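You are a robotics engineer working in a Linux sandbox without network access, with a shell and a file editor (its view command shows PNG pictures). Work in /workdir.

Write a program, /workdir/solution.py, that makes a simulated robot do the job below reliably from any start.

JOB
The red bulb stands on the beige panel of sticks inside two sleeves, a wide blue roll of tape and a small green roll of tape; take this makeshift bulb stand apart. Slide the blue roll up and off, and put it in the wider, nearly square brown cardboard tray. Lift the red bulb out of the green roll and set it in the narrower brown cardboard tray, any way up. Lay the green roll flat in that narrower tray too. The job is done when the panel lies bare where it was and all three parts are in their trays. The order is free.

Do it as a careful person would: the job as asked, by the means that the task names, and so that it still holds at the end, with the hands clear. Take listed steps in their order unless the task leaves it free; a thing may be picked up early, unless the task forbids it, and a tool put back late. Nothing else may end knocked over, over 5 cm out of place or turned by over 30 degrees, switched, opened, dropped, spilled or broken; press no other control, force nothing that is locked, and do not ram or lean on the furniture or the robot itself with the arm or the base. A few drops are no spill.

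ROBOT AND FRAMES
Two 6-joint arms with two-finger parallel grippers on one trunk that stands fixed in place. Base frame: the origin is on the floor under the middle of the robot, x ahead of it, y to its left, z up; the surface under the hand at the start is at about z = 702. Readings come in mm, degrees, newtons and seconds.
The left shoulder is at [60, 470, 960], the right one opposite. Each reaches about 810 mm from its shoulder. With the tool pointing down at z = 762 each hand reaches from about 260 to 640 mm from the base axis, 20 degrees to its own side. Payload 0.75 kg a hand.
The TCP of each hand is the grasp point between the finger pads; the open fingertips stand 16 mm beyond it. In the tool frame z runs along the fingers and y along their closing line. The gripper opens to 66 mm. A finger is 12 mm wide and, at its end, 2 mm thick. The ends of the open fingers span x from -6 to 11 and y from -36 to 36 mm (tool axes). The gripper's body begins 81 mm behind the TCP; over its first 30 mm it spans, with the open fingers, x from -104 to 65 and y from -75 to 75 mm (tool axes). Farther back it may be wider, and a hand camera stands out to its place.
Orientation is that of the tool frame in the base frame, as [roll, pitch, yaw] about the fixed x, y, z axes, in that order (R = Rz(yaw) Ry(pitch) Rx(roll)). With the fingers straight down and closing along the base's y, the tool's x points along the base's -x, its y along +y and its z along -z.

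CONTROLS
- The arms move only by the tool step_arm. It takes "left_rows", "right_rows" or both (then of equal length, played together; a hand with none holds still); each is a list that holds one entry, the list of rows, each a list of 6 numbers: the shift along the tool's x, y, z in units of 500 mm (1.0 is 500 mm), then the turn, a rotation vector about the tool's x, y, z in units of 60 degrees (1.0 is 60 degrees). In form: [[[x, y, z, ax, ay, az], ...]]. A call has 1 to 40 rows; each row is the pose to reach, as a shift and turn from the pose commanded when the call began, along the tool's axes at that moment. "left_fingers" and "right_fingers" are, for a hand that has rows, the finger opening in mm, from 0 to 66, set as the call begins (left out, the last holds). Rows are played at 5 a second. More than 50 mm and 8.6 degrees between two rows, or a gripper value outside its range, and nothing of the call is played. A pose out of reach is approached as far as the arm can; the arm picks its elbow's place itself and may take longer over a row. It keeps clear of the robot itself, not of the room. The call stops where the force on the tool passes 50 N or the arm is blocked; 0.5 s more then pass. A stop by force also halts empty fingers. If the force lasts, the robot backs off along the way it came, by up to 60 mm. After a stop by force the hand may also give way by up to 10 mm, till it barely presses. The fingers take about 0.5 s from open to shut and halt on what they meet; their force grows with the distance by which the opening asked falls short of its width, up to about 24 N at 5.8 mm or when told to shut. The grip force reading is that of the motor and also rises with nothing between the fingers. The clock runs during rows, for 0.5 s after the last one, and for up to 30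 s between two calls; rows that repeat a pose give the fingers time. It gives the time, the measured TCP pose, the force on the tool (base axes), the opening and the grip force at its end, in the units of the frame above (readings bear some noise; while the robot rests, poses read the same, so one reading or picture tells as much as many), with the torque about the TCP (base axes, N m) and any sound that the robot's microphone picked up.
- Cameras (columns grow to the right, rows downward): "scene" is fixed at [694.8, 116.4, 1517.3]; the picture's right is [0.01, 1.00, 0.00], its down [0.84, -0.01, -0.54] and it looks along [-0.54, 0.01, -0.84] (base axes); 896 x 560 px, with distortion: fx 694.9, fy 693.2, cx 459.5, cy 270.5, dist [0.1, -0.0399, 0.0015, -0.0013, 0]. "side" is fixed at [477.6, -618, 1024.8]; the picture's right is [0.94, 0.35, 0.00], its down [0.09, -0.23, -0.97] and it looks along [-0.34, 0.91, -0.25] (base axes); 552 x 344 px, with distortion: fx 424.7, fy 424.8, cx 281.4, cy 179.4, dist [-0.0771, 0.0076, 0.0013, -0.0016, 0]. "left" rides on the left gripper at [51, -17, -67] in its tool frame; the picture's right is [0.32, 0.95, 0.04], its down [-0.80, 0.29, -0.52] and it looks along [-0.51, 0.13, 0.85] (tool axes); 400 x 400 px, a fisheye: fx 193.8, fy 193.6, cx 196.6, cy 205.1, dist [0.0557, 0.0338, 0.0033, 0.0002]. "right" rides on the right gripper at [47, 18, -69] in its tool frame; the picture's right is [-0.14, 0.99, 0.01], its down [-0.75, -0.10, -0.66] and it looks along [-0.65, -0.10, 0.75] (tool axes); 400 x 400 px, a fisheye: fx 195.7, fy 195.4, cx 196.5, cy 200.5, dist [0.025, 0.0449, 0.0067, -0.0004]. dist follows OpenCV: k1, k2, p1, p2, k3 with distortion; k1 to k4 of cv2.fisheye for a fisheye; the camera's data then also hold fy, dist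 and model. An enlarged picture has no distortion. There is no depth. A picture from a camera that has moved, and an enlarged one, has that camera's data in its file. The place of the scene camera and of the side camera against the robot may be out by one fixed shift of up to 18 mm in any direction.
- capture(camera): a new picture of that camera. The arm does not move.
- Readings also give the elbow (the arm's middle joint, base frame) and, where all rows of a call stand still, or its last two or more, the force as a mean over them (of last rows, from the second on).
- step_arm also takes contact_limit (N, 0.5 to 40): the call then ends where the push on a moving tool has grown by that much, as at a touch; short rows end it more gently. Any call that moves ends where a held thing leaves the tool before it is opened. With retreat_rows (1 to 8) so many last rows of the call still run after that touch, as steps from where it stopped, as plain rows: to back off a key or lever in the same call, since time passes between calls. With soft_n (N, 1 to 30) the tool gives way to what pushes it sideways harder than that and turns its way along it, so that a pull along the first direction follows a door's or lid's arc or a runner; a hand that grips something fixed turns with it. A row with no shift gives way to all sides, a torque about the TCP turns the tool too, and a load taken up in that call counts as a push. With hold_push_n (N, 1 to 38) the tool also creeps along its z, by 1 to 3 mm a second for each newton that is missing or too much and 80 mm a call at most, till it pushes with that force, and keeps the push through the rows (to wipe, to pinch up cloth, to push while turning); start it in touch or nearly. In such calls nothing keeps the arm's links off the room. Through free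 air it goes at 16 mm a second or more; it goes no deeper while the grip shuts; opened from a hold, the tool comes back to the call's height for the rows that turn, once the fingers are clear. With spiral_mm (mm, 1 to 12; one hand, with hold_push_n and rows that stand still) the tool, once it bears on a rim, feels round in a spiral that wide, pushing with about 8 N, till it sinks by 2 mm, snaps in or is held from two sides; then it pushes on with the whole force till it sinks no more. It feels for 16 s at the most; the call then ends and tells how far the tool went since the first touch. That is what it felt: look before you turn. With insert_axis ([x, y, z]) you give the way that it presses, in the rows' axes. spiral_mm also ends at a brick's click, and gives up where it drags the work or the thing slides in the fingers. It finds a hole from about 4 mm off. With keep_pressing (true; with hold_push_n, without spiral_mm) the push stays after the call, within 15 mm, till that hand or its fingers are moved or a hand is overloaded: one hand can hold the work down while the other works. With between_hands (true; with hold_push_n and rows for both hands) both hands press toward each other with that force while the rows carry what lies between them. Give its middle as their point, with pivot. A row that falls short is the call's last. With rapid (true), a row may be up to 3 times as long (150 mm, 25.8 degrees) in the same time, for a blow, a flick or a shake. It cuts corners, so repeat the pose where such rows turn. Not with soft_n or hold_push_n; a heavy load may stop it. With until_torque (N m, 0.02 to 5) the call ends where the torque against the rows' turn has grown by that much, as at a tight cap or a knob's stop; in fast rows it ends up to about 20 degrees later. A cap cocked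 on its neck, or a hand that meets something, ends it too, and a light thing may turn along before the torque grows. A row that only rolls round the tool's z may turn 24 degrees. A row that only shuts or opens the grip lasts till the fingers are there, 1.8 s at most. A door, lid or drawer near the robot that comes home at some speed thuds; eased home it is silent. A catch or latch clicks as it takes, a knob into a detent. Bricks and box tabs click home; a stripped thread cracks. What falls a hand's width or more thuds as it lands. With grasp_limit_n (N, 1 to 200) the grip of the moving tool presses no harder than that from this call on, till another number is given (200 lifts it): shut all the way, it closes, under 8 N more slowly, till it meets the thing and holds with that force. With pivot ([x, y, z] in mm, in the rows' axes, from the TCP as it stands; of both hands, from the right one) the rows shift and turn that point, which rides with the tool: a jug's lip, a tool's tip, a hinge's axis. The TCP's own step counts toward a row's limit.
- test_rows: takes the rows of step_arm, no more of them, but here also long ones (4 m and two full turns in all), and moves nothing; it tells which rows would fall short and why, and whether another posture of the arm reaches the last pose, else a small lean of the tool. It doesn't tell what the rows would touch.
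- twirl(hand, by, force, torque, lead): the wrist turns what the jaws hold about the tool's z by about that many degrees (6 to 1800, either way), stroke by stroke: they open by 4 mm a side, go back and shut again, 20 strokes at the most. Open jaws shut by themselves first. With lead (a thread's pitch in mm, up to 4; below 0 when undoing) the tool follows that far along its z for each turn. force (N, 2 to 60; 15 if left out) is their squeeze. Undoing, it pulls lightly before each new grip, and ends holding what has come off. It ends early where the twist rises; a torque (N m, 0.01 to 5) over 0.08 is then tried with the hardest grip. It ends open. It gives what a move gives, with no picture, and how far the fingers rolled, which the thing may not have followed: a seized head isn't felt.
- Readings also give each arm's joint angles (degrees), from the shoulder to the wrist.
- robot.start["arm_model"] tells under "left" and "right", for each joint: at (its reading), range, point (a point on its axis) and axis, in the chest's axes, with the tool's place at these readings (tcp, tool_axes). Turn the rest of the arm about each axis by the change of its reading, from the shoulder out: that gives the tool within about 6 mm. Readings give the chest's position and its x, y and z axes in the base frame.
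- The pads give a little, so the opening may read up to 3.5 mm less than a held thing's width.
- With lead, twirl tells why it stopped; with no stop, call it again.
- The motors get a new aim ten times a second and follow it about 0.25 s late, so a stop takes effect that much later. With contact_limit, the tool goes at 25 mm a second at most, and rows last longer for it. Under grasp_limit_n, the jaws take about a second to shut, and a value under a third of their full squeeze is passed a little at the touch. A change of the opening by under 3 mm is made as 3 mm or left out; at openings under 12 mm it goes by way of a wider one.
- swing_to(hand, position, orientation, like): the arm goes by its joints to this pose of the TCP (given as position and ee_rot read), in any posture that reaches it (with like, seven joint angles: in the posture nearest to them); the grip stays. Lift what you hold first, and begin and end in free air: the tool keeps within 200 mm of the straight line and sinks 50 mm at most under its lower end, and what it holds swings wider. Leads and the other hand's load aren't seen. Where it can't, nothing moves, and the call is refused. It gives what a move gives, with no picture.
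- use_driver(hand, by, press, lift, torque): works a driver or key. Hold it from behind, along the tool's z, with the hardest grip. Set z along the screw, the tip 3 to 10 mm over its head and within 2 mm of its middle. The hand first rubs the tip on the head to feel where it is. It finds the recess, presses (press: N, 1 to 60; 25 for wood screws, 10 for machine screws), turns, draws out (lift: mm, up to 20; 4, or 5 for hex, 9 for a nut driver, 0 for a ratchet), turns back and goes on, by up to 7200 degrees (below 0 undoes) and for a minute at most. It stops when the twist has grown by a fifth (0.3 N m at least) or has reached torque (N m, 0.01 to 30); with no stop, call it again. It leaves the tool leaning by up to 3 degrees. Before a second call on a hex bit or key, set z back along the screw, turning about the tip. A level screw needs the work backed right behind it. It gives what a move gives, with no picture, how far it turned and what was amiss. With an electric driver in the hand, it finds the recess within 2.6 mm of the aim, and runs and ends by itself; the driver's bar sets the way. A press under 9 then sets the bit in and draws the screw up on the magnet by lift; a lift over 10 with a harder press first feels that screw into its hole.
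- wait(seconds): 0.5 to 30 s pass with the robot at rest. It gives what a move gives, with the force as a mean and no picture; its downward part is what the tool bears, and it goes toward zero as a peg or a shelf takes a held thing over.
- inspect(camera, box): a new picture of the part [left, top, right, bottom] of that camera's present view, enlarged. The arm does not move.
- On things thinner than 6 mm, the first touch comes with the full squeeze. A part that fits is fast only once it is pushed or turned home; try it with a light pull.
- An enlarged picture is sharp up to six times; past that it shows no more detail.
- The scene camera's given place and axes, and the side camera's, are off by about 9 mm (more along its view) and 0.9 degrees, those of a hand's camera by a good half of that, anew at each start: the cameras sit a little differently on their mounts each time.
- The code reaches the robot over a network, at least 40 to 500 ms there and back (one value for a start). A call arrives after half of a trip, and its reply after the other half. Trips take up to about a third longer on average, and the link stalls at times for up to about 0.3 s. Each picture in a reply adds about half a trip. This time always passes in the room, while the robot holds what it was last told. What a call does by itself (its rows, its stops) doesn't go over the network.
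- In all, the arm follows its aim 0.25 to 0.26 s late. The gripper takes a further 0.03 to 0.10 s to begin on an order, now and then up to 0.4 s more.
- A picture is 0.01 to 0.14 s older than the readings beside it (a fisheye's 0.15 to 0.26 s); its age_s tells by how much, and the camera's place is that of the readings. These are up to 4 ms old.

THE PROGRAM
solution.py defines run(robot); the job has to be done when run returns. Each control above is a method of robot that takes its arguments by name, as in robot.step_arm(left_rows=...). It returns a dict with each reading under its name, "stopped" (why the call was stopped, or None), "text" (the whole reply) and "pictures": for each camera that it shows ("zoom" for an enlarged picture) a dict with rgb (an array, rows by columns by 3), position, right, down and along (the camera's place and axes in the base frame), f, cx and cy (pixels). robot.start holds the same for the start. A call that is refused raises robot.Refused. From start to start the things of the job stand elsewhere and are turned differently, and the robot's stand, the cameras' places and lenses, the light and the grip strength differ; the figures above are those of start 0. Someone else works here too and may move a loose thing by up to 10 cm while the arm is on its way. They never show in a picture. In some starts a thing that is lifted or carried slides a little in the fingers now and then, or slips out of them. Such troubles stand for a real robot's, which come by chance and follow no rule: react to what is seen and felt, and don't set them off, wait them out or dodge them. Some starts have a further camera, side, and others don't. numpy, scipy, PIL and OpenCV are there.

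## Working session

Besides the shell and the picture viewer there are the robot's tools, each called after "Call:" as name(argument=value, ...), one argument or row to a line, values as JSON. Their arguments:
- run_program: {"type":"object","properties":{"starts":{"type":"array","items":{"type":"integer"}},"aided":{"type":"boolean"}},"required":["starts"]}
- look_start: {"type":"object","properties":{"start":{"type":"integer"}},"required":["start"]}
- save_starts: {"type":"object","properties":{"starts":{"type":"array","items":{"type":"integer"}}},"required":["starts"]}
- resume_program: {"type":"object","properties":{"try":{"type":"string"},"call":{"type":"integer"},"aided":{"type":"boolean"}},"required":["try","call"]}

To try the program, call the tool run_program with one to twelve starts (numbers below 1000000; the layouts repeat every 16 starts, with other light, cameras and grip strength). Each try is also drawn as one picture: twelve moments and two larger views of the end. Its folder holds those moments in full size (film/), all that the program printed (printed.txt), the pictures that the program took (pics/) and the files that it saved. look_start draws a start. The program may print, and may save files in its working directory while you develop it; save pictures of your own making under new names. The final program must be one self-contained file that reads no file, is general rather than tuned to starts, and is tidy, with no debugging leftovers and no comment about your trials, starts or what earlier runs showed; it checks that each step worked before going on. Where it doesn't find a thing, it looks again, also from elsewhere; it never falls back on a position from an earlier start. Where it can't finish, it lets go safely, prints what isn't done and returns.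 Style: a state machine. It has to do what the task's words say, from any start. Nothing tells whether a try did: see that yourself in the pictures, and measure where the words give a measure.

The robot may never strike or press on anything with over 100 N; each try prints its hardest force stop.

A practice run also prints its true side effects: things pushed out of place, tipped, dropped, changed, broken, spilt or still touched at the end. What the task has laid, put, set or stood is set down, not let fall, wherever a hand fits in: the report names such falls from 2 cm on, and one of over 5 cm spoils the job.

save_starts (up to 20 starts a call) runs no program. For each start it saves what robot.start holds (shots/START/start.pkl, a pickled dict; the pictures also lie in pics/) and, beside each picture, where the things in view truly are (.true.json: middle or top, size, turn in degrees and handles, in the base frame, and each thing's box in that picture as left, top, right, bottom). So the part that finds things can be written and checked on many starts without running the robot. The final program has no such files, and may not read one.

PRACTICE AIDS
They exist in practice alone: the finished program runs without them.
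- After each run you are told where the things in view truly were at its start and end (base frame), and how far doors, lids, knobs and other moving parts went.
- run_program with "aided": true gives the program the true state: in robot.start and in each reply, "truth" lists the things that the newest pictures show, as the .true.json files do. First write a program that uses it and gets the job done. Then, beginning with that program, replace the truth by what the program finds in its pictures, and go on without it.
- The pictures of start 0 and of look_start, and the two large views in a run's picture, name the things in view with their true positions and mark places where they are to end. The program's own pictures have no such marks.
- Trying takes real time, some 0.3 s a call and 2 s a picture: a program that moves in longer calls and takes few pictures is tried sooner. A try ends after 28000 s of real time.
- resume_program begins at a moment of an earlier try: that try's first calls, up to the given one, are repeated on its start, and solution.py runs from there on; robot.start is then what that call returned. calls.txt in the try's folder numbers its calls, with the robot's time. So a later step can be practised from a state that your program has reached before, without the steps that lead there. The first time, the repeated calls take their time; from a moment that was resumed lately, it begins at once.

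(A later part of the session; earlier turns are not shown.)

Call:
run_program(
  starts=[0],
  aided=true,
)

```text
start 0: the program ran to its end; ended at 5 s after 8 calls; force stops 0; side effects: none; picture: runs/002_start0/film.png
truly, at the start (base frame, mm): masking tape middle [362.0, 169.0, 717.0], turned 69.0 degrees; stick tray middle [422.0, -14.0, 709.0], turned -89.0 degrees; red night bulb middle [362.0, 169.0, 738.0], turned -75.0 degrees; bulb tray top [258.0, 7.0, 706.0], turned -98.0 degrees; insulating tape middle [362.0, 169.0, 714.0], turned 165.0 degrees; bulb tray middle [258.0, 7.0, 712.0], turned -98.0 degrees; popsicle stick middle [529.0, -54.0, 703.0], turned 157.0 degrees; popsicle stick middle [540.0, -144.0, 703.0], turned -13.0 degrees; popsicle stick middle [453.0, 416.0, 703.0], turned -32.0 degrees; popsicle stick middle [533.0, -191.0, 703.0], turned -2.0 degrees; stick panel middle [362.0, 169.0, 704.0], turned -89.0 degrees; popsicle stick middle [563.0, -3.0, 703.0], turned -126.0 degrees; hot glue stick middle [517.0, -273.0, 711.0], turned -90.0 degrees; popsicle stick middle [520.0, 442.0, 703.0], turned -6.0 degrees; hot glue stick middle [533.0, -274.0, 711.0], turned -88.0 degrees; refill tray middle [541.0, -274.0, 709.0], turned -89.0 degrees
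truly, at the end (base frame, mm): masking tape middle [362.0, 169.0, 717.0], turned 69.0 degrees; stick tray middle [422.0, -14.0, 709.0], turned -89.0 degrees; red night bulb middle [362.0, 169.0, 738.0], turned -75.0 degrees; bulb tray top [258.0, 7.0, 706.0], turned -98.0 degrees; insulating tape middle [362.0, 169.0, 714.0], turned 165.0 degrees; bulb tray middle [258.0, 7.0, 712.0], turned -98.0 degrees; popsicle stick middle [529.0, -54.0, 703.0], turned 157.0 degrees; popsicle stick middle [453.0, 416.0, 703.0], turned -32.0 degrees; popsicle stick middle [540.0, -144.0, 703.0], turned -13.0 degrees; stick panel middle [362.0, 169.0, 704.0], turned -89.0 degrees; popsicle stick middle [533.0, -191.0, 703.0], turned -2.0 degrees; popsicle stick middle [563.0, -3.0, 703.0], turned -126.0 degrees; popsicle stick middle [520.0, 442.0, 703.0], turned -6.0 degrees; hot glue stick middle [517.0, -273.0, 711.0], turned -90.0 degrees; hot glue stick middle [533.0, -274.0, 711.0], turned -88.0 degrees; popsicle stick middle [481.0, 502.0, 703.0], turned -60.0 degrees
t_gripper_force': 0.0, 'right_joint angles': [53.3, 23.7, 0.0, 67.2, 0.0, 90.1, 53.2], 'right_elbow': [165.1, -330.1, 1210.7], 'chest position': [-0.1, -0.1, 960.0], 'chest axes': [[1.0, 0.0, 0.0], [0.0, 1.0, 0.0], [0.0, 0.0, 1.0]], 'truth': [{'name': 'masking tape', 'centre': [362.0, 169.0, 717.0], 'size': [103.0, 103.0, 23.0], 'yaw': 69.0, 'tilt': 0, 'foot_top_z': [705.0, 728.0]}, {'name': 'stick tray', 'centre': [422.0, -14.0, 709.0], 'size': [157.0, 125.0, 13.0], 'yaw': -89.0, 'tilt': 1, 'foot_top_z': [702.0, 717.0]}, {'name': 'red night bulb', 'centre': [362.0, 169.0, 738.0], 'size': [41.0, 41.0, 65.0], 'yaw': -75.0, 'tilt': 0, 'foot_top_z': [705.0, 770.0]}, {'name': 'bulb tray', 'top': [258.0, 7.0, 706.0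], 'size': [147.0, 82.0], 'yaw': -98.0}, {'name': 'insulating tape', 'centre': [362.0, 169.0, 714.0], 'size': [59.0, 59.0, 18.0], 'yaw': 165.0, 'tilt': 0, 'foot_top_z': [705.0, 723.0]}, {'name': 'bulb tray', 'centre': [258.0, 7.0, 712.0], 'size': [152.0, 88.0, 20.0], 'yaw': -98.0, 'tilt': 0, 'foot_top_z': [702.0, 722.0]}, {'name': 'popsicle stick', 'centre': [529.0, -54.0, 703.0], 'size': [104.0, 13.0, 2.0], 'yaw': 157.0, 'tilt': 0, 'foot_top_z': [702.0, 704.0]}, {'name': 'popsicle stick', 'centre': [453.0, 416.0, 703.0], 'size': [104.0, 12.0, 2.0], 'yaw': -32.0, 'tilt': 0, 'foot_top_z': [702.0, 704.0]}, {'name': 'popsicle stick', 'centre': [540.0, -144.0, 703.0], 'size': [104.0, 12.0, 2.0], 'yaw': -13.0, 'tilt': 0, 'foot_top_z': [702.0, 704.0]}, {'name': 'stick panel', 'centre': [362.0, 169.0, 704.0], 'size': [98.0, 99.0, 4.0], 'yaw': -89.0, 'tilt': 0, 'foot_top_z': [702.0, 705.0]}, {'name': 'popsicle stick', 'centre': [533.0, -191.0, 703.0], 'size': [104.0, 12.0, 2.0], 'yaw': -2.0, 'tilt': 0, 'foot_top_z': [702.0, 704.0]}, {'name': 'popsicle stick', 'centre': [563.0, -3.0, 703.0], 'size': [104.0, 12.0, 2.0], 'yaw': -126.0, 'tilt': 0, 'foot_top_z': [702.0, 704.0]}, {'name': 'popsicle stick', 'centre': [520.0, 442.0, 703.0], 'size': [104.0, 12.0, 2.0], 'yaw': -6.0, 'tilt': 0, 'foot_top_z': [702.0, 704.0]}, {'name': 'hot glue stick', 'centre': [517.0, -273.0, 711.0], 'size': [92.0, 10.0, 10.0], 'yaw': -90.0, 'tilt': 15, 'foot_top_z': [704.0, 717.0]}, {'name': 'hot glue stick', 'centre': [533.0, -274.0, 711.0], 'size': [92.0, 10.0, 10.0], 'yaw': -88.0, 'tilt': 15, 'foot_top_z': [704.0, 717.0]}, {'name': 'popsicle stick', 'centre': [481.0, 502.0, 703.0], 'size': [104.0, 12.0, 2.0], 'yaw': -60.0, 'tilt': 0, 'foot_top_z': [702.0, 704.0]}], 'pictures': {}}
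```

View /workdir/pics/all_left.png

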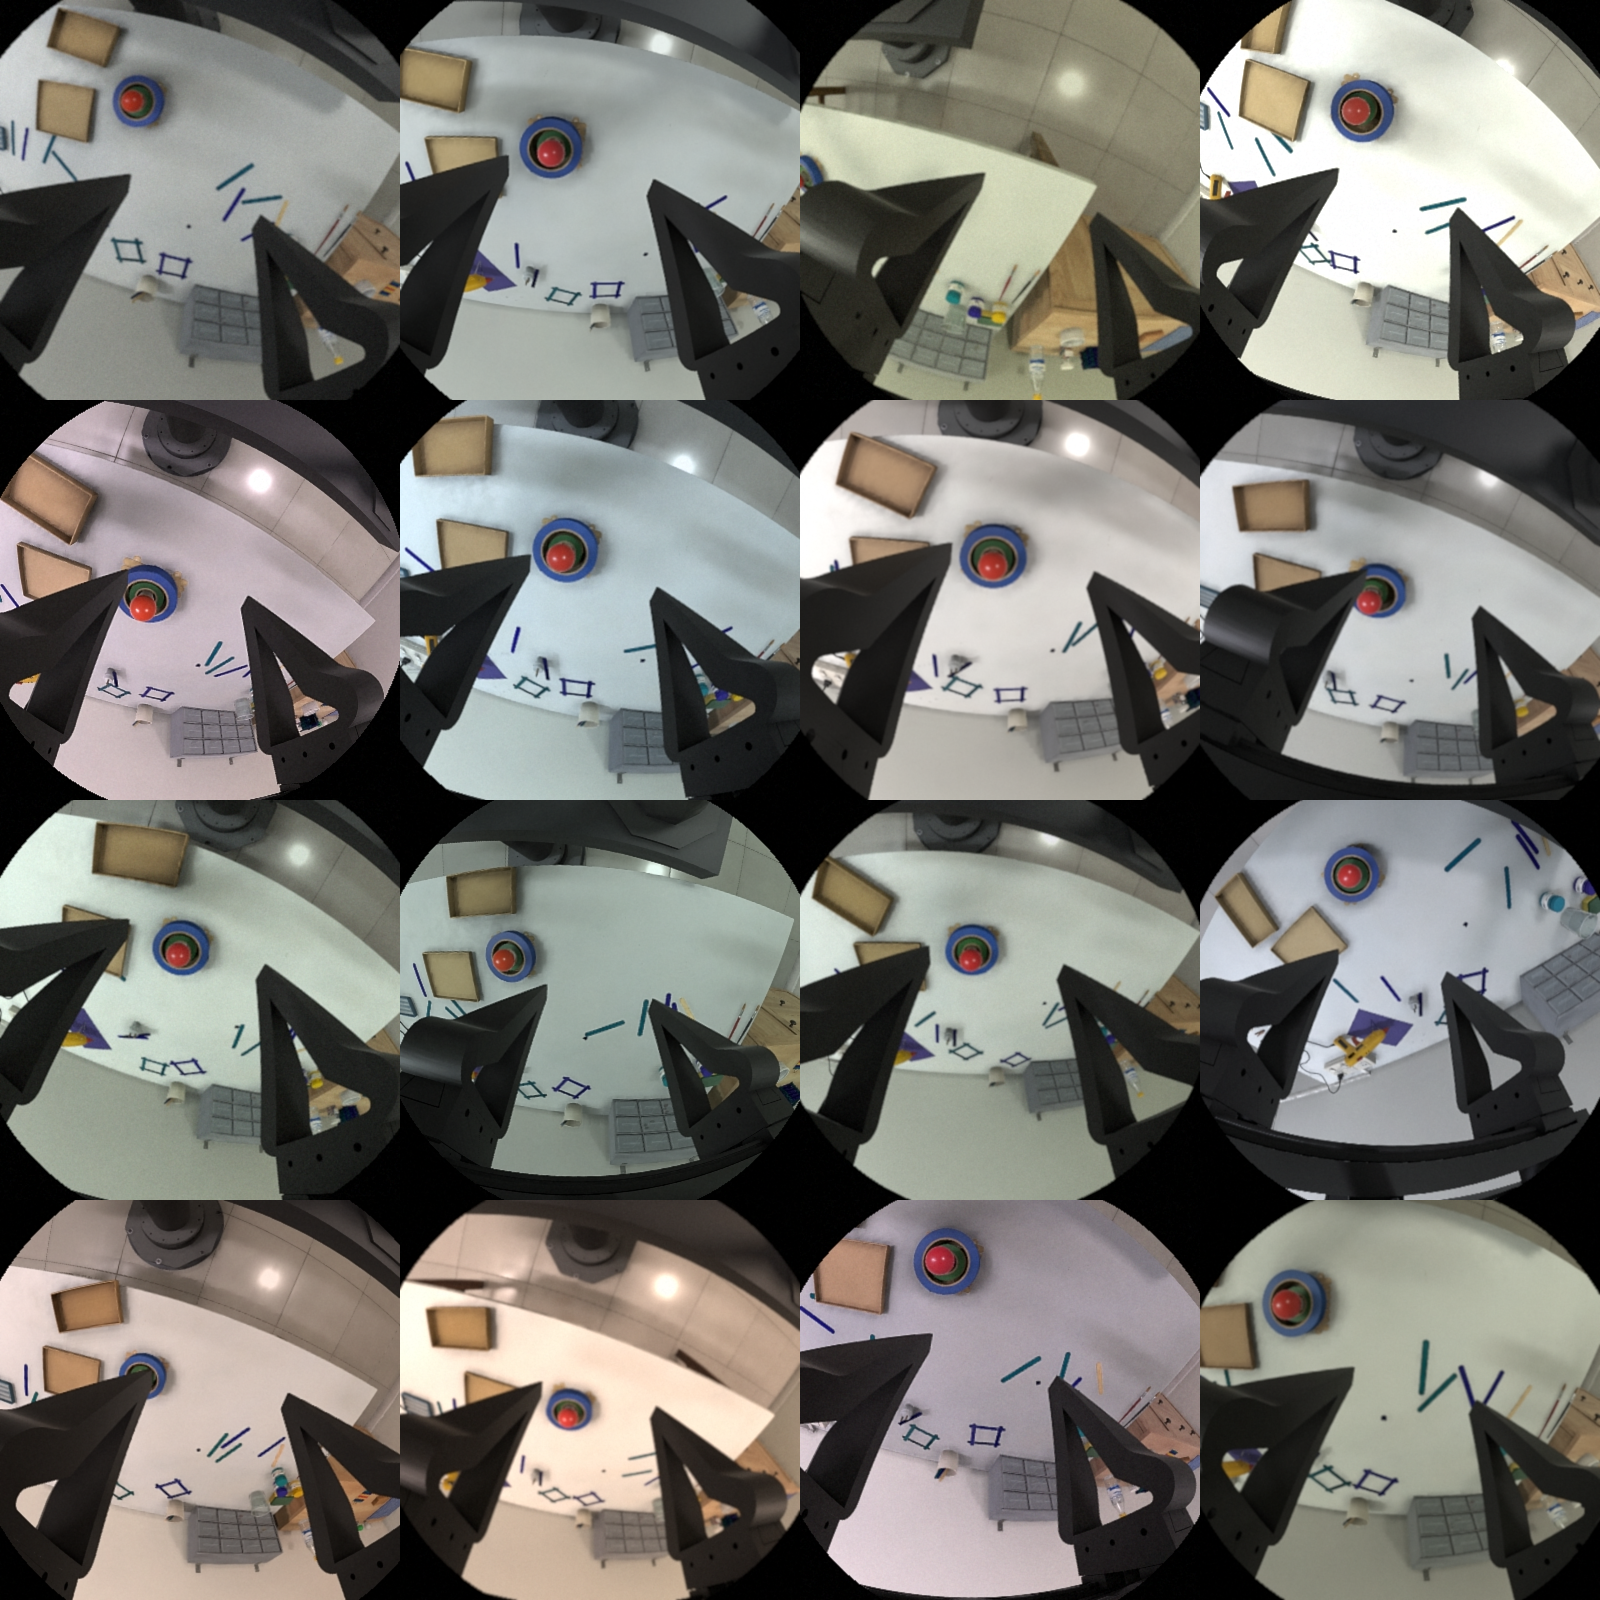

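```bash
cd /workdir; ls runs/*/ runs/*/pics; cut -c1-700 runs/002_start0/printed.txt | head -70; cat runs/002_start0/calls.txt; python3 -c "
import cv2,numpy as np,glob
ims=[cv2.imread(f) for f in sorted(glob.glob('runs/002_start0/pics/*zoom*.png'))]
ims=[cv2.resize(i,(700,int(700*i.shape[0]/i.shape[1]))) for i in ims]
ims=[np.pad(i,((0,700-i.shape[0]),(0,0),(0,0))) for i in ims]
cv2.imwrite('pics/z.png',np.vstack([np.hstack(ims[:2]),np.hstack(ims[2:])]))
"
```

```text
runs/002_start0/:
calls.txt
film
film.png
pics
printed.txt
solution.py

runs/002_start0/pics:
000_left.json
000_left.png
000_right.json
000_right.png
000_scene.json
000_scene.png
000_side.json
000_side.png
001_zoom.json
001_zoom.png
002_zoom.json
002_zoom.png
003_zoom.json
003_zoom.png
004_zoom.json
004_zoom.png
006_left.json
006_left.png
4.06 times; it has an f, cx and cy of its own
{'position': array([ 694.8,  116.4, 1517.3]), 'right': array([0.0135, 0.9999, 0.    ]), 'down': array([ 0.8412, -0.0114, -0.5407]), 'along': array([-0.5406,  0.0073, -0.8412]), 'f': 2821.6, 'cx': 263.7, 'cy': -241.4, 'age_s': 0.034} (563, 896, 3)
4.58 times; it has an f, cx and cy of its own
3.02 times; it has an f, cx and cy of its own
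3.44 times; it has an f, cx and cy of its own
{'position': array([ 330.5,  296.5, 1117.9]), 'right': array([-0.3148,  0.9484, -0.0363]), 'down': array([0.8076, 0.2879, 0.5147]), 'along': array([ 0.4986,  0.1327, -0.8567]), 'f': 666.6, 'cx': 439.2, 'cy': 631.4, 'age_s': 0.199} (400, 400, 3)
time_s: 2.9
left_position: [381.4, 315.0, 1040.7]
left_ee_rot: [179.9, -0.4, 179.9]
left_force: [6.5, -2.9, 5.3]
left_mean force: [5.63, -2.91, 5.56]
left_ft_torque: [0.13, 0.32, 0.0]
left_finger_gap: 0.0
left_gripper_force: 17.9
left_joint angles: [25.7, -0.2, 0.0, 93.9, 0.1, 86.6, 25.6]
left_elbow: [113.0, 443.9, 1259.9]
right_position: [341.9, -91.8, 1006.7]
right_ee_rot: [-179.3, -0.5, -180.0]
right_force: [6.6, 7.2, 5.0]
right_mean force: [6.08, 7.28, 4.7]
right_ft_torque: [-0.2, 0.22, -0.02]
right_finger_gap: 66.0
right_gripper_force: 0.0
right_joint angles: [53.3, 23.7, 0.0, 67.2, 0.0, 90.1, 53.2]
right_elbow: [165.1, -330.1, 1210.7]
left joints allow a turn about the tool's z of: [200.0, -150.0]
chest position: [-0.1, -0.1, 960.0]
chest axes: [[1.0, 0.0, 0.0], [0.0, 1.0, 0.0], [0.0, 0.0, 1.0]]
['stopped', 'text', 'time_s', 'left_position', 'left_ee_rot', 'left_force', 'left_mean force', 'left_ft_torque', 'left_finger_gap', 'left_gripper_force', 'left_joint angles', 'left_elbow', 'right_position', 'right_ee_rot', 'right_force', 'right_mean force', 'right_ft_torque', 'right_finger_gap', 'right_gripper_force', 'right_joint angles', 'right_elbow', "left joints allow a turn about the tool's z of", 'chest position', 'chest axes', 'truth', 'pictures'] []
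taken
['stopped', 'text', 'taken', 'truth', 'pictures']
[{'name': 'masking tape', 'centre': [362.0, 169.0, 717.0], 'size': [103.0, 103.0, 23.0], 'yaw': 69.0, 'tilt': 0, 'foot_top_z': [705.0, 728.0]}, {'name': 'stick tray', 'centre': [422.0, -14.0, 709.0], 'size': [157.0, 125.0, 13.0], 'yaw': -89.0, 'tilt': 1, 'foot_top_z': [702.0, 717.0]}, {'name': 'red night bulb', 'centre': [362.0, 169.0, 738.0], 'size': [41.0, 41.0, 65.0], 'yaw': -75.0, 'tilt': 0, 'foot_top_z': [705.0, 770.0]}, {'name': 'bulb tray', 'top': [258.0, 7.0, 706.0], 'size': [147.0, 82.0], 'yaw': -98.0}, {'name': 'insulating tape', 'centre': [362.0, 169.0, 714.0], 'size': [59.0, 59.0, 18.0], 'yaw': 165.0, 'tilt': 0, 'foot_top_z': [705.0, 723.0]}, {'name': 'bulb tray', 'centre': [258.
{'stopped': None, 'text': 'left hand would fall short: row 1, 2 (row 1: the arm would meet the other arm; short by 212.0 mm and 0.0 degrees; no clear posture reaches the last pose from here)', 'left hand would fall short': 'row 1, 2 (row 1: the arm would meet the other arm; short by 212.0 mm and 0.0 degrees; no clear posture reaches the last pose from here)', 'truth': [{'name': 'masking tape', 'centre': [362.0, 169.0, 717.0], 'size': [103.0, 103.0, 23.0], 'yaw': 69.0, 'tilt': 0, 'foot_top_z': [705.0, 728.0]}, {'name': 'stick tray', 'centre': [422.0, -14.0, 709.0], 'size': [157.0, 125.0, 13.0], 'yaw': -89.0, 'tilt': 1, 'foot_top_z': [702.0, 717.0]}, {'name': 'red night bulb', 'centre': [362.0
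{'stopped': None, 'text': 'time_s: 4.7\nleft_position: [381.4, 315.0, 1040.7]\nleft_ee_rot: [179.9, -0.4, 179.9]\nleft_force: [5.3, -3.6, 6.1]\nleft_mean force: [5.74, -2.95, 5.85]\nleft_ft_torque: [0.17, 0.34, 0.02]\nleft_finger_gap: 0.0\nleft_gripper_force: 18.0\nleft_joint angles: [25.7, -0.2, 0.0, 93.9, 0.1, 86.6, 25.6]\nleft_elbow: [113.0, 443.9, 1259.9]\nright_position: [341.9, -91.8, 1006.7]\nright_ee_rot: [-179.3, -0.5, -180.0]\nright_force: [5.4, 6.5, 3.6]\nright_mean force: [5.82, 7.13, 4.71]\nright_ft_torque: [-0.18, 0.26, 0.02]\nright_finger_gap: 66.0\nright_gripper_force: 0.0\nright_joint angles: [53.3, 23.7, 0.0, 67.2, 0.0, 90.1, 53.2]\nright_elbow: [165.1, -330.1, 1210.7]\nche
1 0.1 s inspect
2 0.5 s inspect
3 0.8 s inspect
4 1.1 s inspect
5 2.9 s step_arm
6 3.1 s capture
7 3.5 s test_rows
8 4.7 s wait
```

View /workdir/pics/z.png

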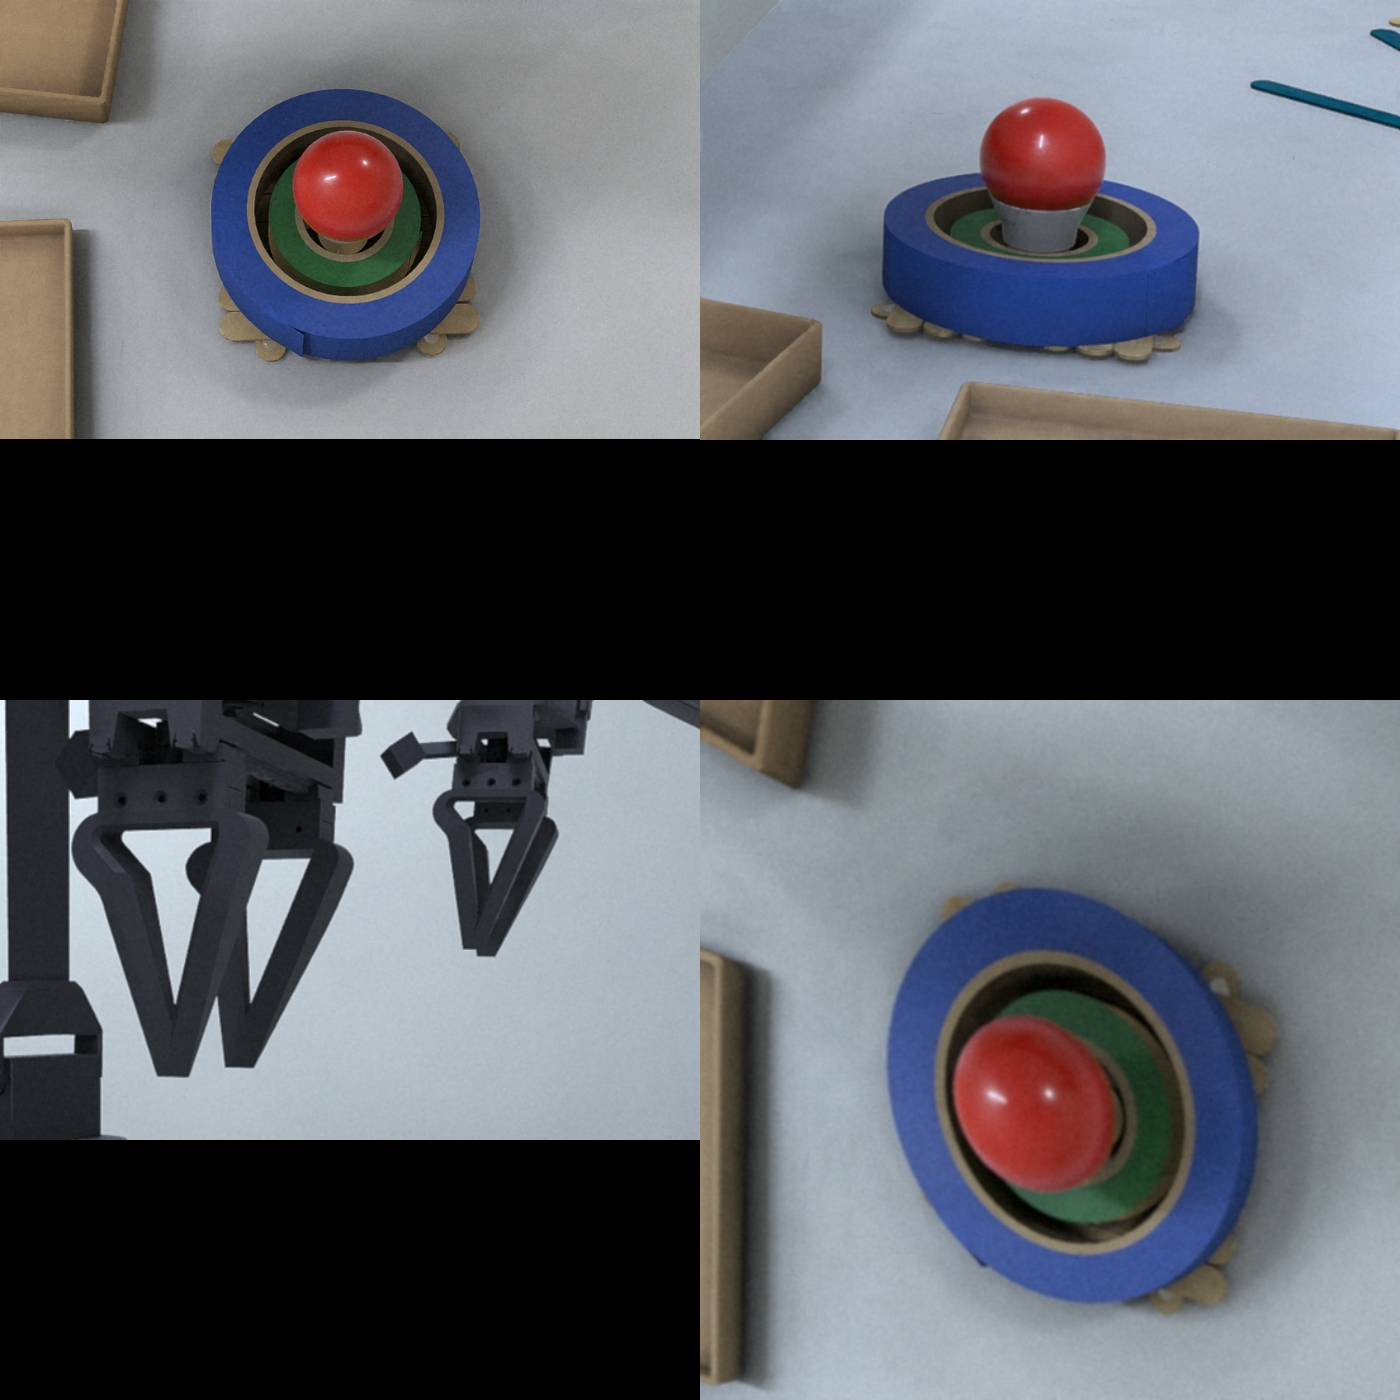

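Call:
save_starts(
  starts=[16,17,18,19,20,21,22,23,24,25,26,27,28,29,30,31,32,33,34,35],
)

```text
shots/16: start.pkl, pics/000_scene.true.json, pics/000_right.true.json, pics/000_left.true.json, pics/000_side.true.json
shots/17: start.pkl, pics/000_scene.true.json, pics/000_right.true.json, pics/000_left.true.json, pics/000_side.true.json
shots/18: start.pkl, pics/000_scene.true.json, pics/000_right.true.json, pics/000_left.true.json, pics/000_side.true.json
shots/19: start.pkl, pics/000_scene.true.json, pics/000_right.true.json, pics/000_left.true.json, pics/000_side.true.json
shots/20: start.pkl, pics/000_scene.true.json, pics/000_right.true.json, pics/000_left.true.json, pics/000_side.true.json
shots/21: start.pkl, pics/000_scene.true.json, pics/000_right.true.json, pics/000_left.true.json, pics/000_side.true.json
shots/22: start.pkl, pics/000_scene.true.json, pics/000_right.true.json, pics/000_left.true.json, pics/000_side.true.json
shots/23: start.pkl, pics/000_scene.true.json, pics/000_right.true.json, pics/000_left.true.json, pics/000_side.true.json
shots/24: start.pkl, pics/000_scene.true.json, pics/000_right.true.json, pics/000_left.true.json, pics/000_side.true.json
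shots/25: start.pkl, pics/000_scene.true.json, pics/000_right.true.json, pics/000_left.true.json, pics/000_side.true.json
shots/26: start.pkl, pics/000_scene.true.json, pics/000_right.true.json, pics/000_left.true.json, pics/000_side.true.json
shots/27: start.pkl, pics/000_scene.true.json, pics/000_right.true.json, pics/000_left.true.json, pics/000_side.true.json
shots/28: start.pkl, pics/000_scene.true.json, pics/000_right.true.json, pics/000_left.true.json, pics/000_side.true.json
shots/29: start.pkl, pics/000_scene.true.json, pics/000_right.true.json, pics/000_left.true.json, pics/000_side.true.json
shots/30: start.pkl, pics/000_scene.true.json, pics/000_right.true.json, pics/000_left.true.json, pics/000_side.true.json
shots/31: start.pkl, pics/000_scene.true.json, pics/000_right.true.json, pics/000_left.true.json, pics/000_side.true.json
shots/32: start.pkl, pics/000_scene.true.json, pics/000_right.true.json, pics/000_left.true.json, pics/000_side.true.json
shots/33: start.pkl, pics/000_scene.true.json, pics/000_right.true.json, pics/000_left.true.json, pics/000_side.true.json
shots/34: start.pkl, pics/000_scene.true.json, pics/000_right.true.json, pics/000_left.true.json, pics/000_side.true.json
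shots/35: start.pkl, pics/000_scene.true.json, pics/000_right.true.json, pics/000_left.true.json, pics/000_side.true.json
```

Call:
save_starts(
  starts=[36,37,38,39,40,41,42,43,44,45,46,47,50,60,61,66,76,77,93,109],
)

```text
shots/36: start.pkl, pics/000_scene.true.json, pics/000_right.true.json, pics/000_left.true.json, pics/000_side.true.json
shots/37: start.pkl, pics/000_scene.true.json, pics/000_right.true.json, pics/000_left.true.json, pics/000_side.true.json
shots/38: start.pkl, pics/000_scene.true.json, pics/000_right.true.json, pics/000_left.true.json, pics/000_side.true.json
shots/39: start.pkl, pics/000_scene.true.json, pics/000_right.true.json, pics/000_left.true.json, pics/000_side.true.json
shots/40: start.pkl, pics/000_scene.true.json, pics/000_right.true.json, pics/000_left.true.json, pics/000_side.true.json
shots/41: start.pkl, pics/000_scene.true.json, pics/000_right.true.json, pics/000_left.true.json, pics/000_side.true.json
shots/42: start.pkl, pics/000_scene.true.json, pics/000_right.true.json, pics/000_left.true.json, pics/000_side.true.json
shots/43: start.pkl, pics/000_scene.true.json, pics/000_right.true.json, pics/000_left.true.json, pics/000_side.true.json
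shots/44: start.pkl, pics/000_scene.true.json, pics/000_right.true.json, pics/000_left.true.json, pics/000_side.true.json
shots/45: start.pkl, pics/000_scene.true.json, pics/000_right.true.json, pics/000_left.true.json, pics/000_side.true.json
shots/46: start.pkl, pics/000_scene.true.json, pics/000_right.true.json, pics/000_left.true.json, pics/000_side.true.json
shots/47: start.pkl, pics/000_scene.true.json, pics/000_right.true.json, pics/000_left.true.json, pics/000_side.true.json
shots/50: start.pkl, pics/000_scene.true.json, pics/000_right.true.json, pics/000_left.true.json, pics/000_side.true.json
shots/60: start.pkl, pics/000_scene.true.json, pics/000_right.true.json, pics/000_left.true.json, pics/000_side.true.json
shots/61: start.pkl, pics/000_scene.true.json, pics/000_right.true.json, pics/000_left.true.json, pics/000_side.true.json
shots/66: start.pkl, pics/000_scene.true.json, pics/000_right.true.json, pics/000_left.true.json, pics/000_side.true.json
shots/76: start.pkl, pics/000_scene.true.json, pics/000_right.true.json, pics/000_left.true.json, pics/000_side.true.json
shots/77: start.pkl, pics/000_scene.true.json, pics/000_right.true.json, pics/000_left.true.json, pics/000_side.true.json
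shots/93: start.pkl, pics/000_scene.true.json, pics/000_right.true.json, pics/000_left.true.json, pics/000_side.true.json
shots/109: start.pkl, pics/000_scene.true.json, pics/000_right.true.json, pics/000_left.true.json, pics/000_side.true.json
```

```bash
cd /workdir; cat > tab.py <<'E'
import json,pickle,sys,glob,os
import numpy as np
from scipy.spatial.transform import Rotation as Ro
np.set_printoptions(precision=2,suppress=True,linewidth=200)
for s in sorted((int(x) for x in os.listdir('shots')),key=lambda s:(s%16,s)):
    d=pickle.load(open(f'shots/{s}/start.pkl','rb'))
    th={}
    for f in glob.glob(f'shots/{s}/pics/*.true.json'):
        for t in json.load(open(f))['things']:
            if 'centre' in t: th[t['name']]=t
    o=f"{s:3d} {'S' if 'side' in d['pictures'] else '-'} z{th['stick panel']['foot_top_z'][0]:.0f} D{th['masking tape']['size'][0]:.0f}/{th['insulating tape']['size'][0]:.0f}/{th['red night bulb']['size'][0]:.0f} T{th['stick tray']['size'][0]:.0f}/{th['bulb tray']['size'][0]:.0f}"
    for n in ['masking tape','stick tray','bulb tray']:
        c=np.array(th[n]['centre'][:2]); o+=f" |{c[0]:.0f},{c[1]:.0f} L{np.linalg.norm(c-[60,470]):.0f} R{np.linalg.norm(c-[60,-470]):.0f}"
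    for h in ['left','right']:
        R=Ro.from_euler('xyz',d[h+'_ee_rot'],degrees=True).as_matrix(); p=d['pictures'][h]
        o+=' '+','.join('%.0f'%v for v in R.T@(p['position']-d[h+'_position']))
    print(o)
E
python3 tab.py
```

```text
  0 S z702 D103/59/41 T157/152 |362,169 L426 R707 |422,-14 L604 R582 |258,7 L504 R516 51,-18,-67 46,18,-69
 16 S z702 D103/59/41 T157/152 |362,169 L426 R707 |422,-14 L604 R582 |258,7 L504 R516 57,-12,-69 54,9,-66
 32 S z702 D103/59/41 T157/152 |362,169 L426 R707 |422,-14 L604 R582 |258,7 L504 R516 53,-8,-68 51,14,-64
  1 S z728 D108/59/43 T165/160 |398,100 L501 R663 |464,-84 L686 R559 |292,-146 L658 R398 53,-9,-68 49,7,-68
 17 S z728 D108/59/43 T165/160 |398,100 L501 R663 |464,-84 L686 R559 |292,-145 L657 R399 52,-21,-64 50,15,-64
 33 S z728 D108/59/43 T165/160 |398,100 L501 R663 |464,-84 L686 R559 |292,-146 L658 R398 50,-16,-70 47,17,-68
  2 S z802 D118/61/47 T178/173 |524,166 L555 R787 |579,-46 L732 R670 |401,-38 L612 R550 52,-19,-70 49,15,-66
 18 S z802 D118/61/47 T178/173 |524,165 L555 R786 |579,-47 L733 R670 |401,-38 L612 R550 52,-8,-69 50,19,-64
 34 S z802 D118/61/47 T178/173 |524,165 L555 R786 |579,-47 L733 R670 |401,-38 L612 R550 50,-10,-70 50,11,-63
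Traceback (most recent call last):
  File "/workdir/tab.py", line 11, in <module>
    o=f"{s:3d} {'S' if 'side' in d['pictures'] else '-'} z{th['stick panel']['foot_top_z'][0]:.0f} D{th['masking tape']['size'][0]:.0f}/{th['insulating tape']['size'][0]:.0f}/{th['red night bulb']['size'][0]:.0f} T{th['stick tray']['size'][0]:.0f}/{th['bulb tray']['size'][0]:.0f}"
                                                           ~~^^^^^^^^^^^^^^^
KeyError: 'stick panel'
```

```bash
cd /workdir; sed -i "s/th\['stick panel'\]/th['stick tray']/" tab.py; python3 tab.py | awk 'NR>9' | awk '$1<32 || $1>47'; python3 - <<'E'
import pickle,os,numpy as np
np.set_printoptions(precision=2,suppress=True,linewidth=200)
for s in [2,18,34,50,66,13,29,45,61]:
    d=pickle.load(open(f'/workdir/shots/{s}/start.pkl','rb'))
    print(s,d['pictures']['scene']['position'],d['pictures']['scene']['along'],d['pictures']['scene']['f'],d['pictures']['side']['position'],d['left_position'],d['left_ee_rot'],d['pictures']['left']['f'])
E
```

```text
 50 S z802 D118/61/47 T178/173 |524,165 L555 R786 |579,-47 L733 R670 |401,-38 L612 R550 50,-10,-69 55,14,-68
 66 S z802 D118/61/47 T178/173 |524,165 L555 R786 |579,-47 L733 R670 |401,-38 L612 R550 51,-17,-68 47,17,-67
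  3 S z704 D103/54/41 T157/152 |402,83 L516 R650 |437,-111 L693 R521 |274,-151 L657 R384 57,-10,-69 49,18,-66
 19 S z704 D103/54/41 T157/152 |402,83 L516 R650 |437,-111 L693 R521 |274,-151 L657 R384 50,-17,-67 48,14,-67
  4 S z810 D120/67/48 T182/177 |494,77 L585 R698 |534,-142 L774 R576 |349,-146 L680 R434 51,-15,-66 52,18,-69
 20 S z810 D120/67/48 T182/177 |494,77 L585 R698 |534,-142 L774 R576 |349,-146 L680 R434 50,-19,-67 48,7,-66
  5 S z718 D106/55/42 T162/157 |425,162 L478 R730 |486,-27 L655 R615 |295,-78 L596 R457 46,-7,-65 52,14,-64
 21 S z718 D106/55/42 T162/157 |425,162 L478 R730 |486,-27 L655 R615 |295,-78 L596 R457 51,-9,-64 48,9,-66
  6 S z727 D108/62/43 T164/159 |423,130 L497 R701 |492,-59 L683 R596 |315,-74 L601 R471 51,-19,-67 45,17,-66
 22 S z727 D108/62/43 T164/159 |423,130 L497 R701 |492,-59 L683 R596 |315,-74 L601 R471 45,-14,-64 46,8,-64
  7 S z793 D117/61/46 T178/172 |472,148 L523 R743 |539,-70 L722 R624 |355,-113 L653 R463 53,-20,-69 53,6,-66
 23 S z793 D117/61/46 T178/172 |472,148 L523 R743 |539,-70 L722 R624 |355,-113 L653 R463 54,-9,-67 52,16,-68
  8 S z743 D109/59/43 T165/160 |468,57 L581 R666 |515,-140 L761 R562 |318,-66 L595 R479 48,-20,-69 54,7,-65
 24 S z743 D109/59/43 T165/160 |468,57 L581 R666 |515,-140 L761 R562 |318,-66 L595 R479 55,-11,-65 56,16,-67
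  9 S z781 D115/61/46 T175/170 |429,222 L445 R784 |513,24 L636 R670 |296,135 L410 R649 51,-16,-69 48,11,-69
 25 S z781 D115/61/46 T175/170 |429,222 L445 R784 |513,24 L636 R670 |296,135 L410 R649 52,-14,-69 45,13,-66
 10 S z780 D116/65/46 T176/171 |437,174 L479 R746 |506,-30 L670 R627 |332,-97 L629 R462 50,-9,-64 43,17,-64
 26 S z780 D116/65/46 T176/171 |437,174 L479 R746 |506,-30 L670 R627 |332,-97 L629 R462 51,-15,-66 47,7,-66
 11 S z707 D103/61/41 T157/152 |327,144 L421 R670 |487,36 L609 R662 |395,-104 L665 R496 50,-10,-66 49,17,-65
 27 S z707 D103/61/41 T157/152 |327,144 L421 R670 |487,36 L609 R662 |395,-104 L665 R496 47,-17,-69 53,11,-67
 12 S z692 D103/55/41 T157/152 |527,140 L572 R768 |570,-48 L727 R662 |400,-6 L585 R575 47,-14,-67 44,13,-64
 28 S z692 D103/55/41 T157/152 |527,140 L572 R768 |570,-48 L727 R662 |400,-6 L585 R575 56,-18,-69 52,8,-63
 60 S z692 D103/55/41 T157/152 |527,140 L572 R768 |570,-48 L727 R662 |400,-6 L585 R575 48,-15,-66 53,14,-69
 76 S z692 D103/55/41 T157/152 |527,140 L572 R768 |570,-48 L727 R662 |400,-6 L585 R575 51,-17,-70 49,12,-64
 13 S z736 D108/59/43 T164/159 |544,88 L617 R739 |574,-110 L775 R628 |395,-191 L741 R436 57,-14,-70 55,15,-68
 29 S z736 D108/59/43 T164/159 |544,88 L617 R739 |574,-110 L775 R628 |395,-191 L741 R436 49,-13,-70 50,7,-68
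 61 S z736 D108/59/43 T164/159 |544,88 L617 R739 |574,-110 L775 R628 |395,-191 L741 R436 48,-14,-65 48,7,-67
 77 S z736 D108/59/43 T164/159 |544,88 L617 R739 |574,-110 L775 R628 |395,-191 L741 R436 44,-20,-64 48,16,-65
 93 S z736 D108/59/43 T164/159 |544,88 L617 R739 |574,-110 L775 R628 |395,-191 L741 R436 52,-8,-64 53,19,-68
109 S z736 D108/59/43 T164/159 |544,88 L617 R739 |574,-110 L775 R628 |395,-191 L741 R436 55,-21,-69 48,15,-66
 14 S z710 D106/59/42 T160/156 |383,185 L431 R730 |443,-3 L609 R604 |309,-64 L589 R476 46,-18,-68 49,15,-65
 30 S z710 D106/59/42 T160/156 |383,185 L431 R730 |443,-3 L609 R604 |309,-64 L589 R476 51,-20,-68 46,8,-65
 15 S z741 D109/57/43 T166/161 |403,187 L445 R741 |475,4 L624 R630 |305,-55 L579 R482 48,-16,-68 49,11,-63
 31 S z741 D109/57/43 T166/161 |404,187 L445 R742 |475,4 L624 R630 |305,-55 L579 R482 47,-11,-65 44,18,-64
2 [ 369.8 1073.4 1540.7] [ 0.01 -0.87 -0.5 ] 745.1 [ 934.4  995.  1375.1] [304.7, 740.1, 1053.2] [-178.6, -1.4, 180.0] 180.8
18 [ 948.1 -128.  1513. ] [-0.64  0.21 -0.74] 620.4 [ 601.3  791.3 1150.7] [363.9, 206.8, 1031.4] [179.5, -0.5, -180.0] 174.6
34 [ 932.6 -148.8 1521.1] [-0.62  0.23 -0.75] 638.8 [1026.8  493.4 1152.5] [371.4, 241.5, 1031.5] [179.5, -0.6, -180.0] 185.0
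50 [ 852.1 1219.2 1797.1] [-0.36 -0.71 -0.61] 760.0 [1040.7 -338.7 1297.5] [304.4, 739.0, 1018.3] [-178.7, -1.5, 180.0] 176.8
66 [ 829.9  933.3 1561.9] [-0.5  -0.64 -0.58] 752.5 [ 281.9 -585.7 1292. ] [304.5, 739.2, 1018.2] [-178.6, -1.4, -180.0] 183.3
13 [ 955.5 -252.9 1372. ] [-0.68  0.28 -0.68] 623.8 [ 507.7 -760.6 1101.4] [340.4, 98.6, 1029.7] [179.4, -0.4, 179.9] 183.4
29 [ 935.1  -62.7 1437.4] [-0.68  0.02 -0.74] 673.5 [1108.9  755.9 1127.7] [342.4, 91.7, 1039.3] [179.3, -0.4, 179.9] 184.0
45 [ 862.9 -357.4 1414.7] [-0.58  0.39 -0.71] 572.4 [ 809.3  504.6 1198.9] [274.1, 95.5, 1079.3] [179.4, -0.3, 179.9] 174.8
61 [1013.3  774.8 1379.7] [-0.71 -0.54 -0.46] 704.0 [ 249.1 -686.3 1151.9] [345.4, 696.5, 1037.7] [-178.6, -1.7, -180.0] 181.9
```

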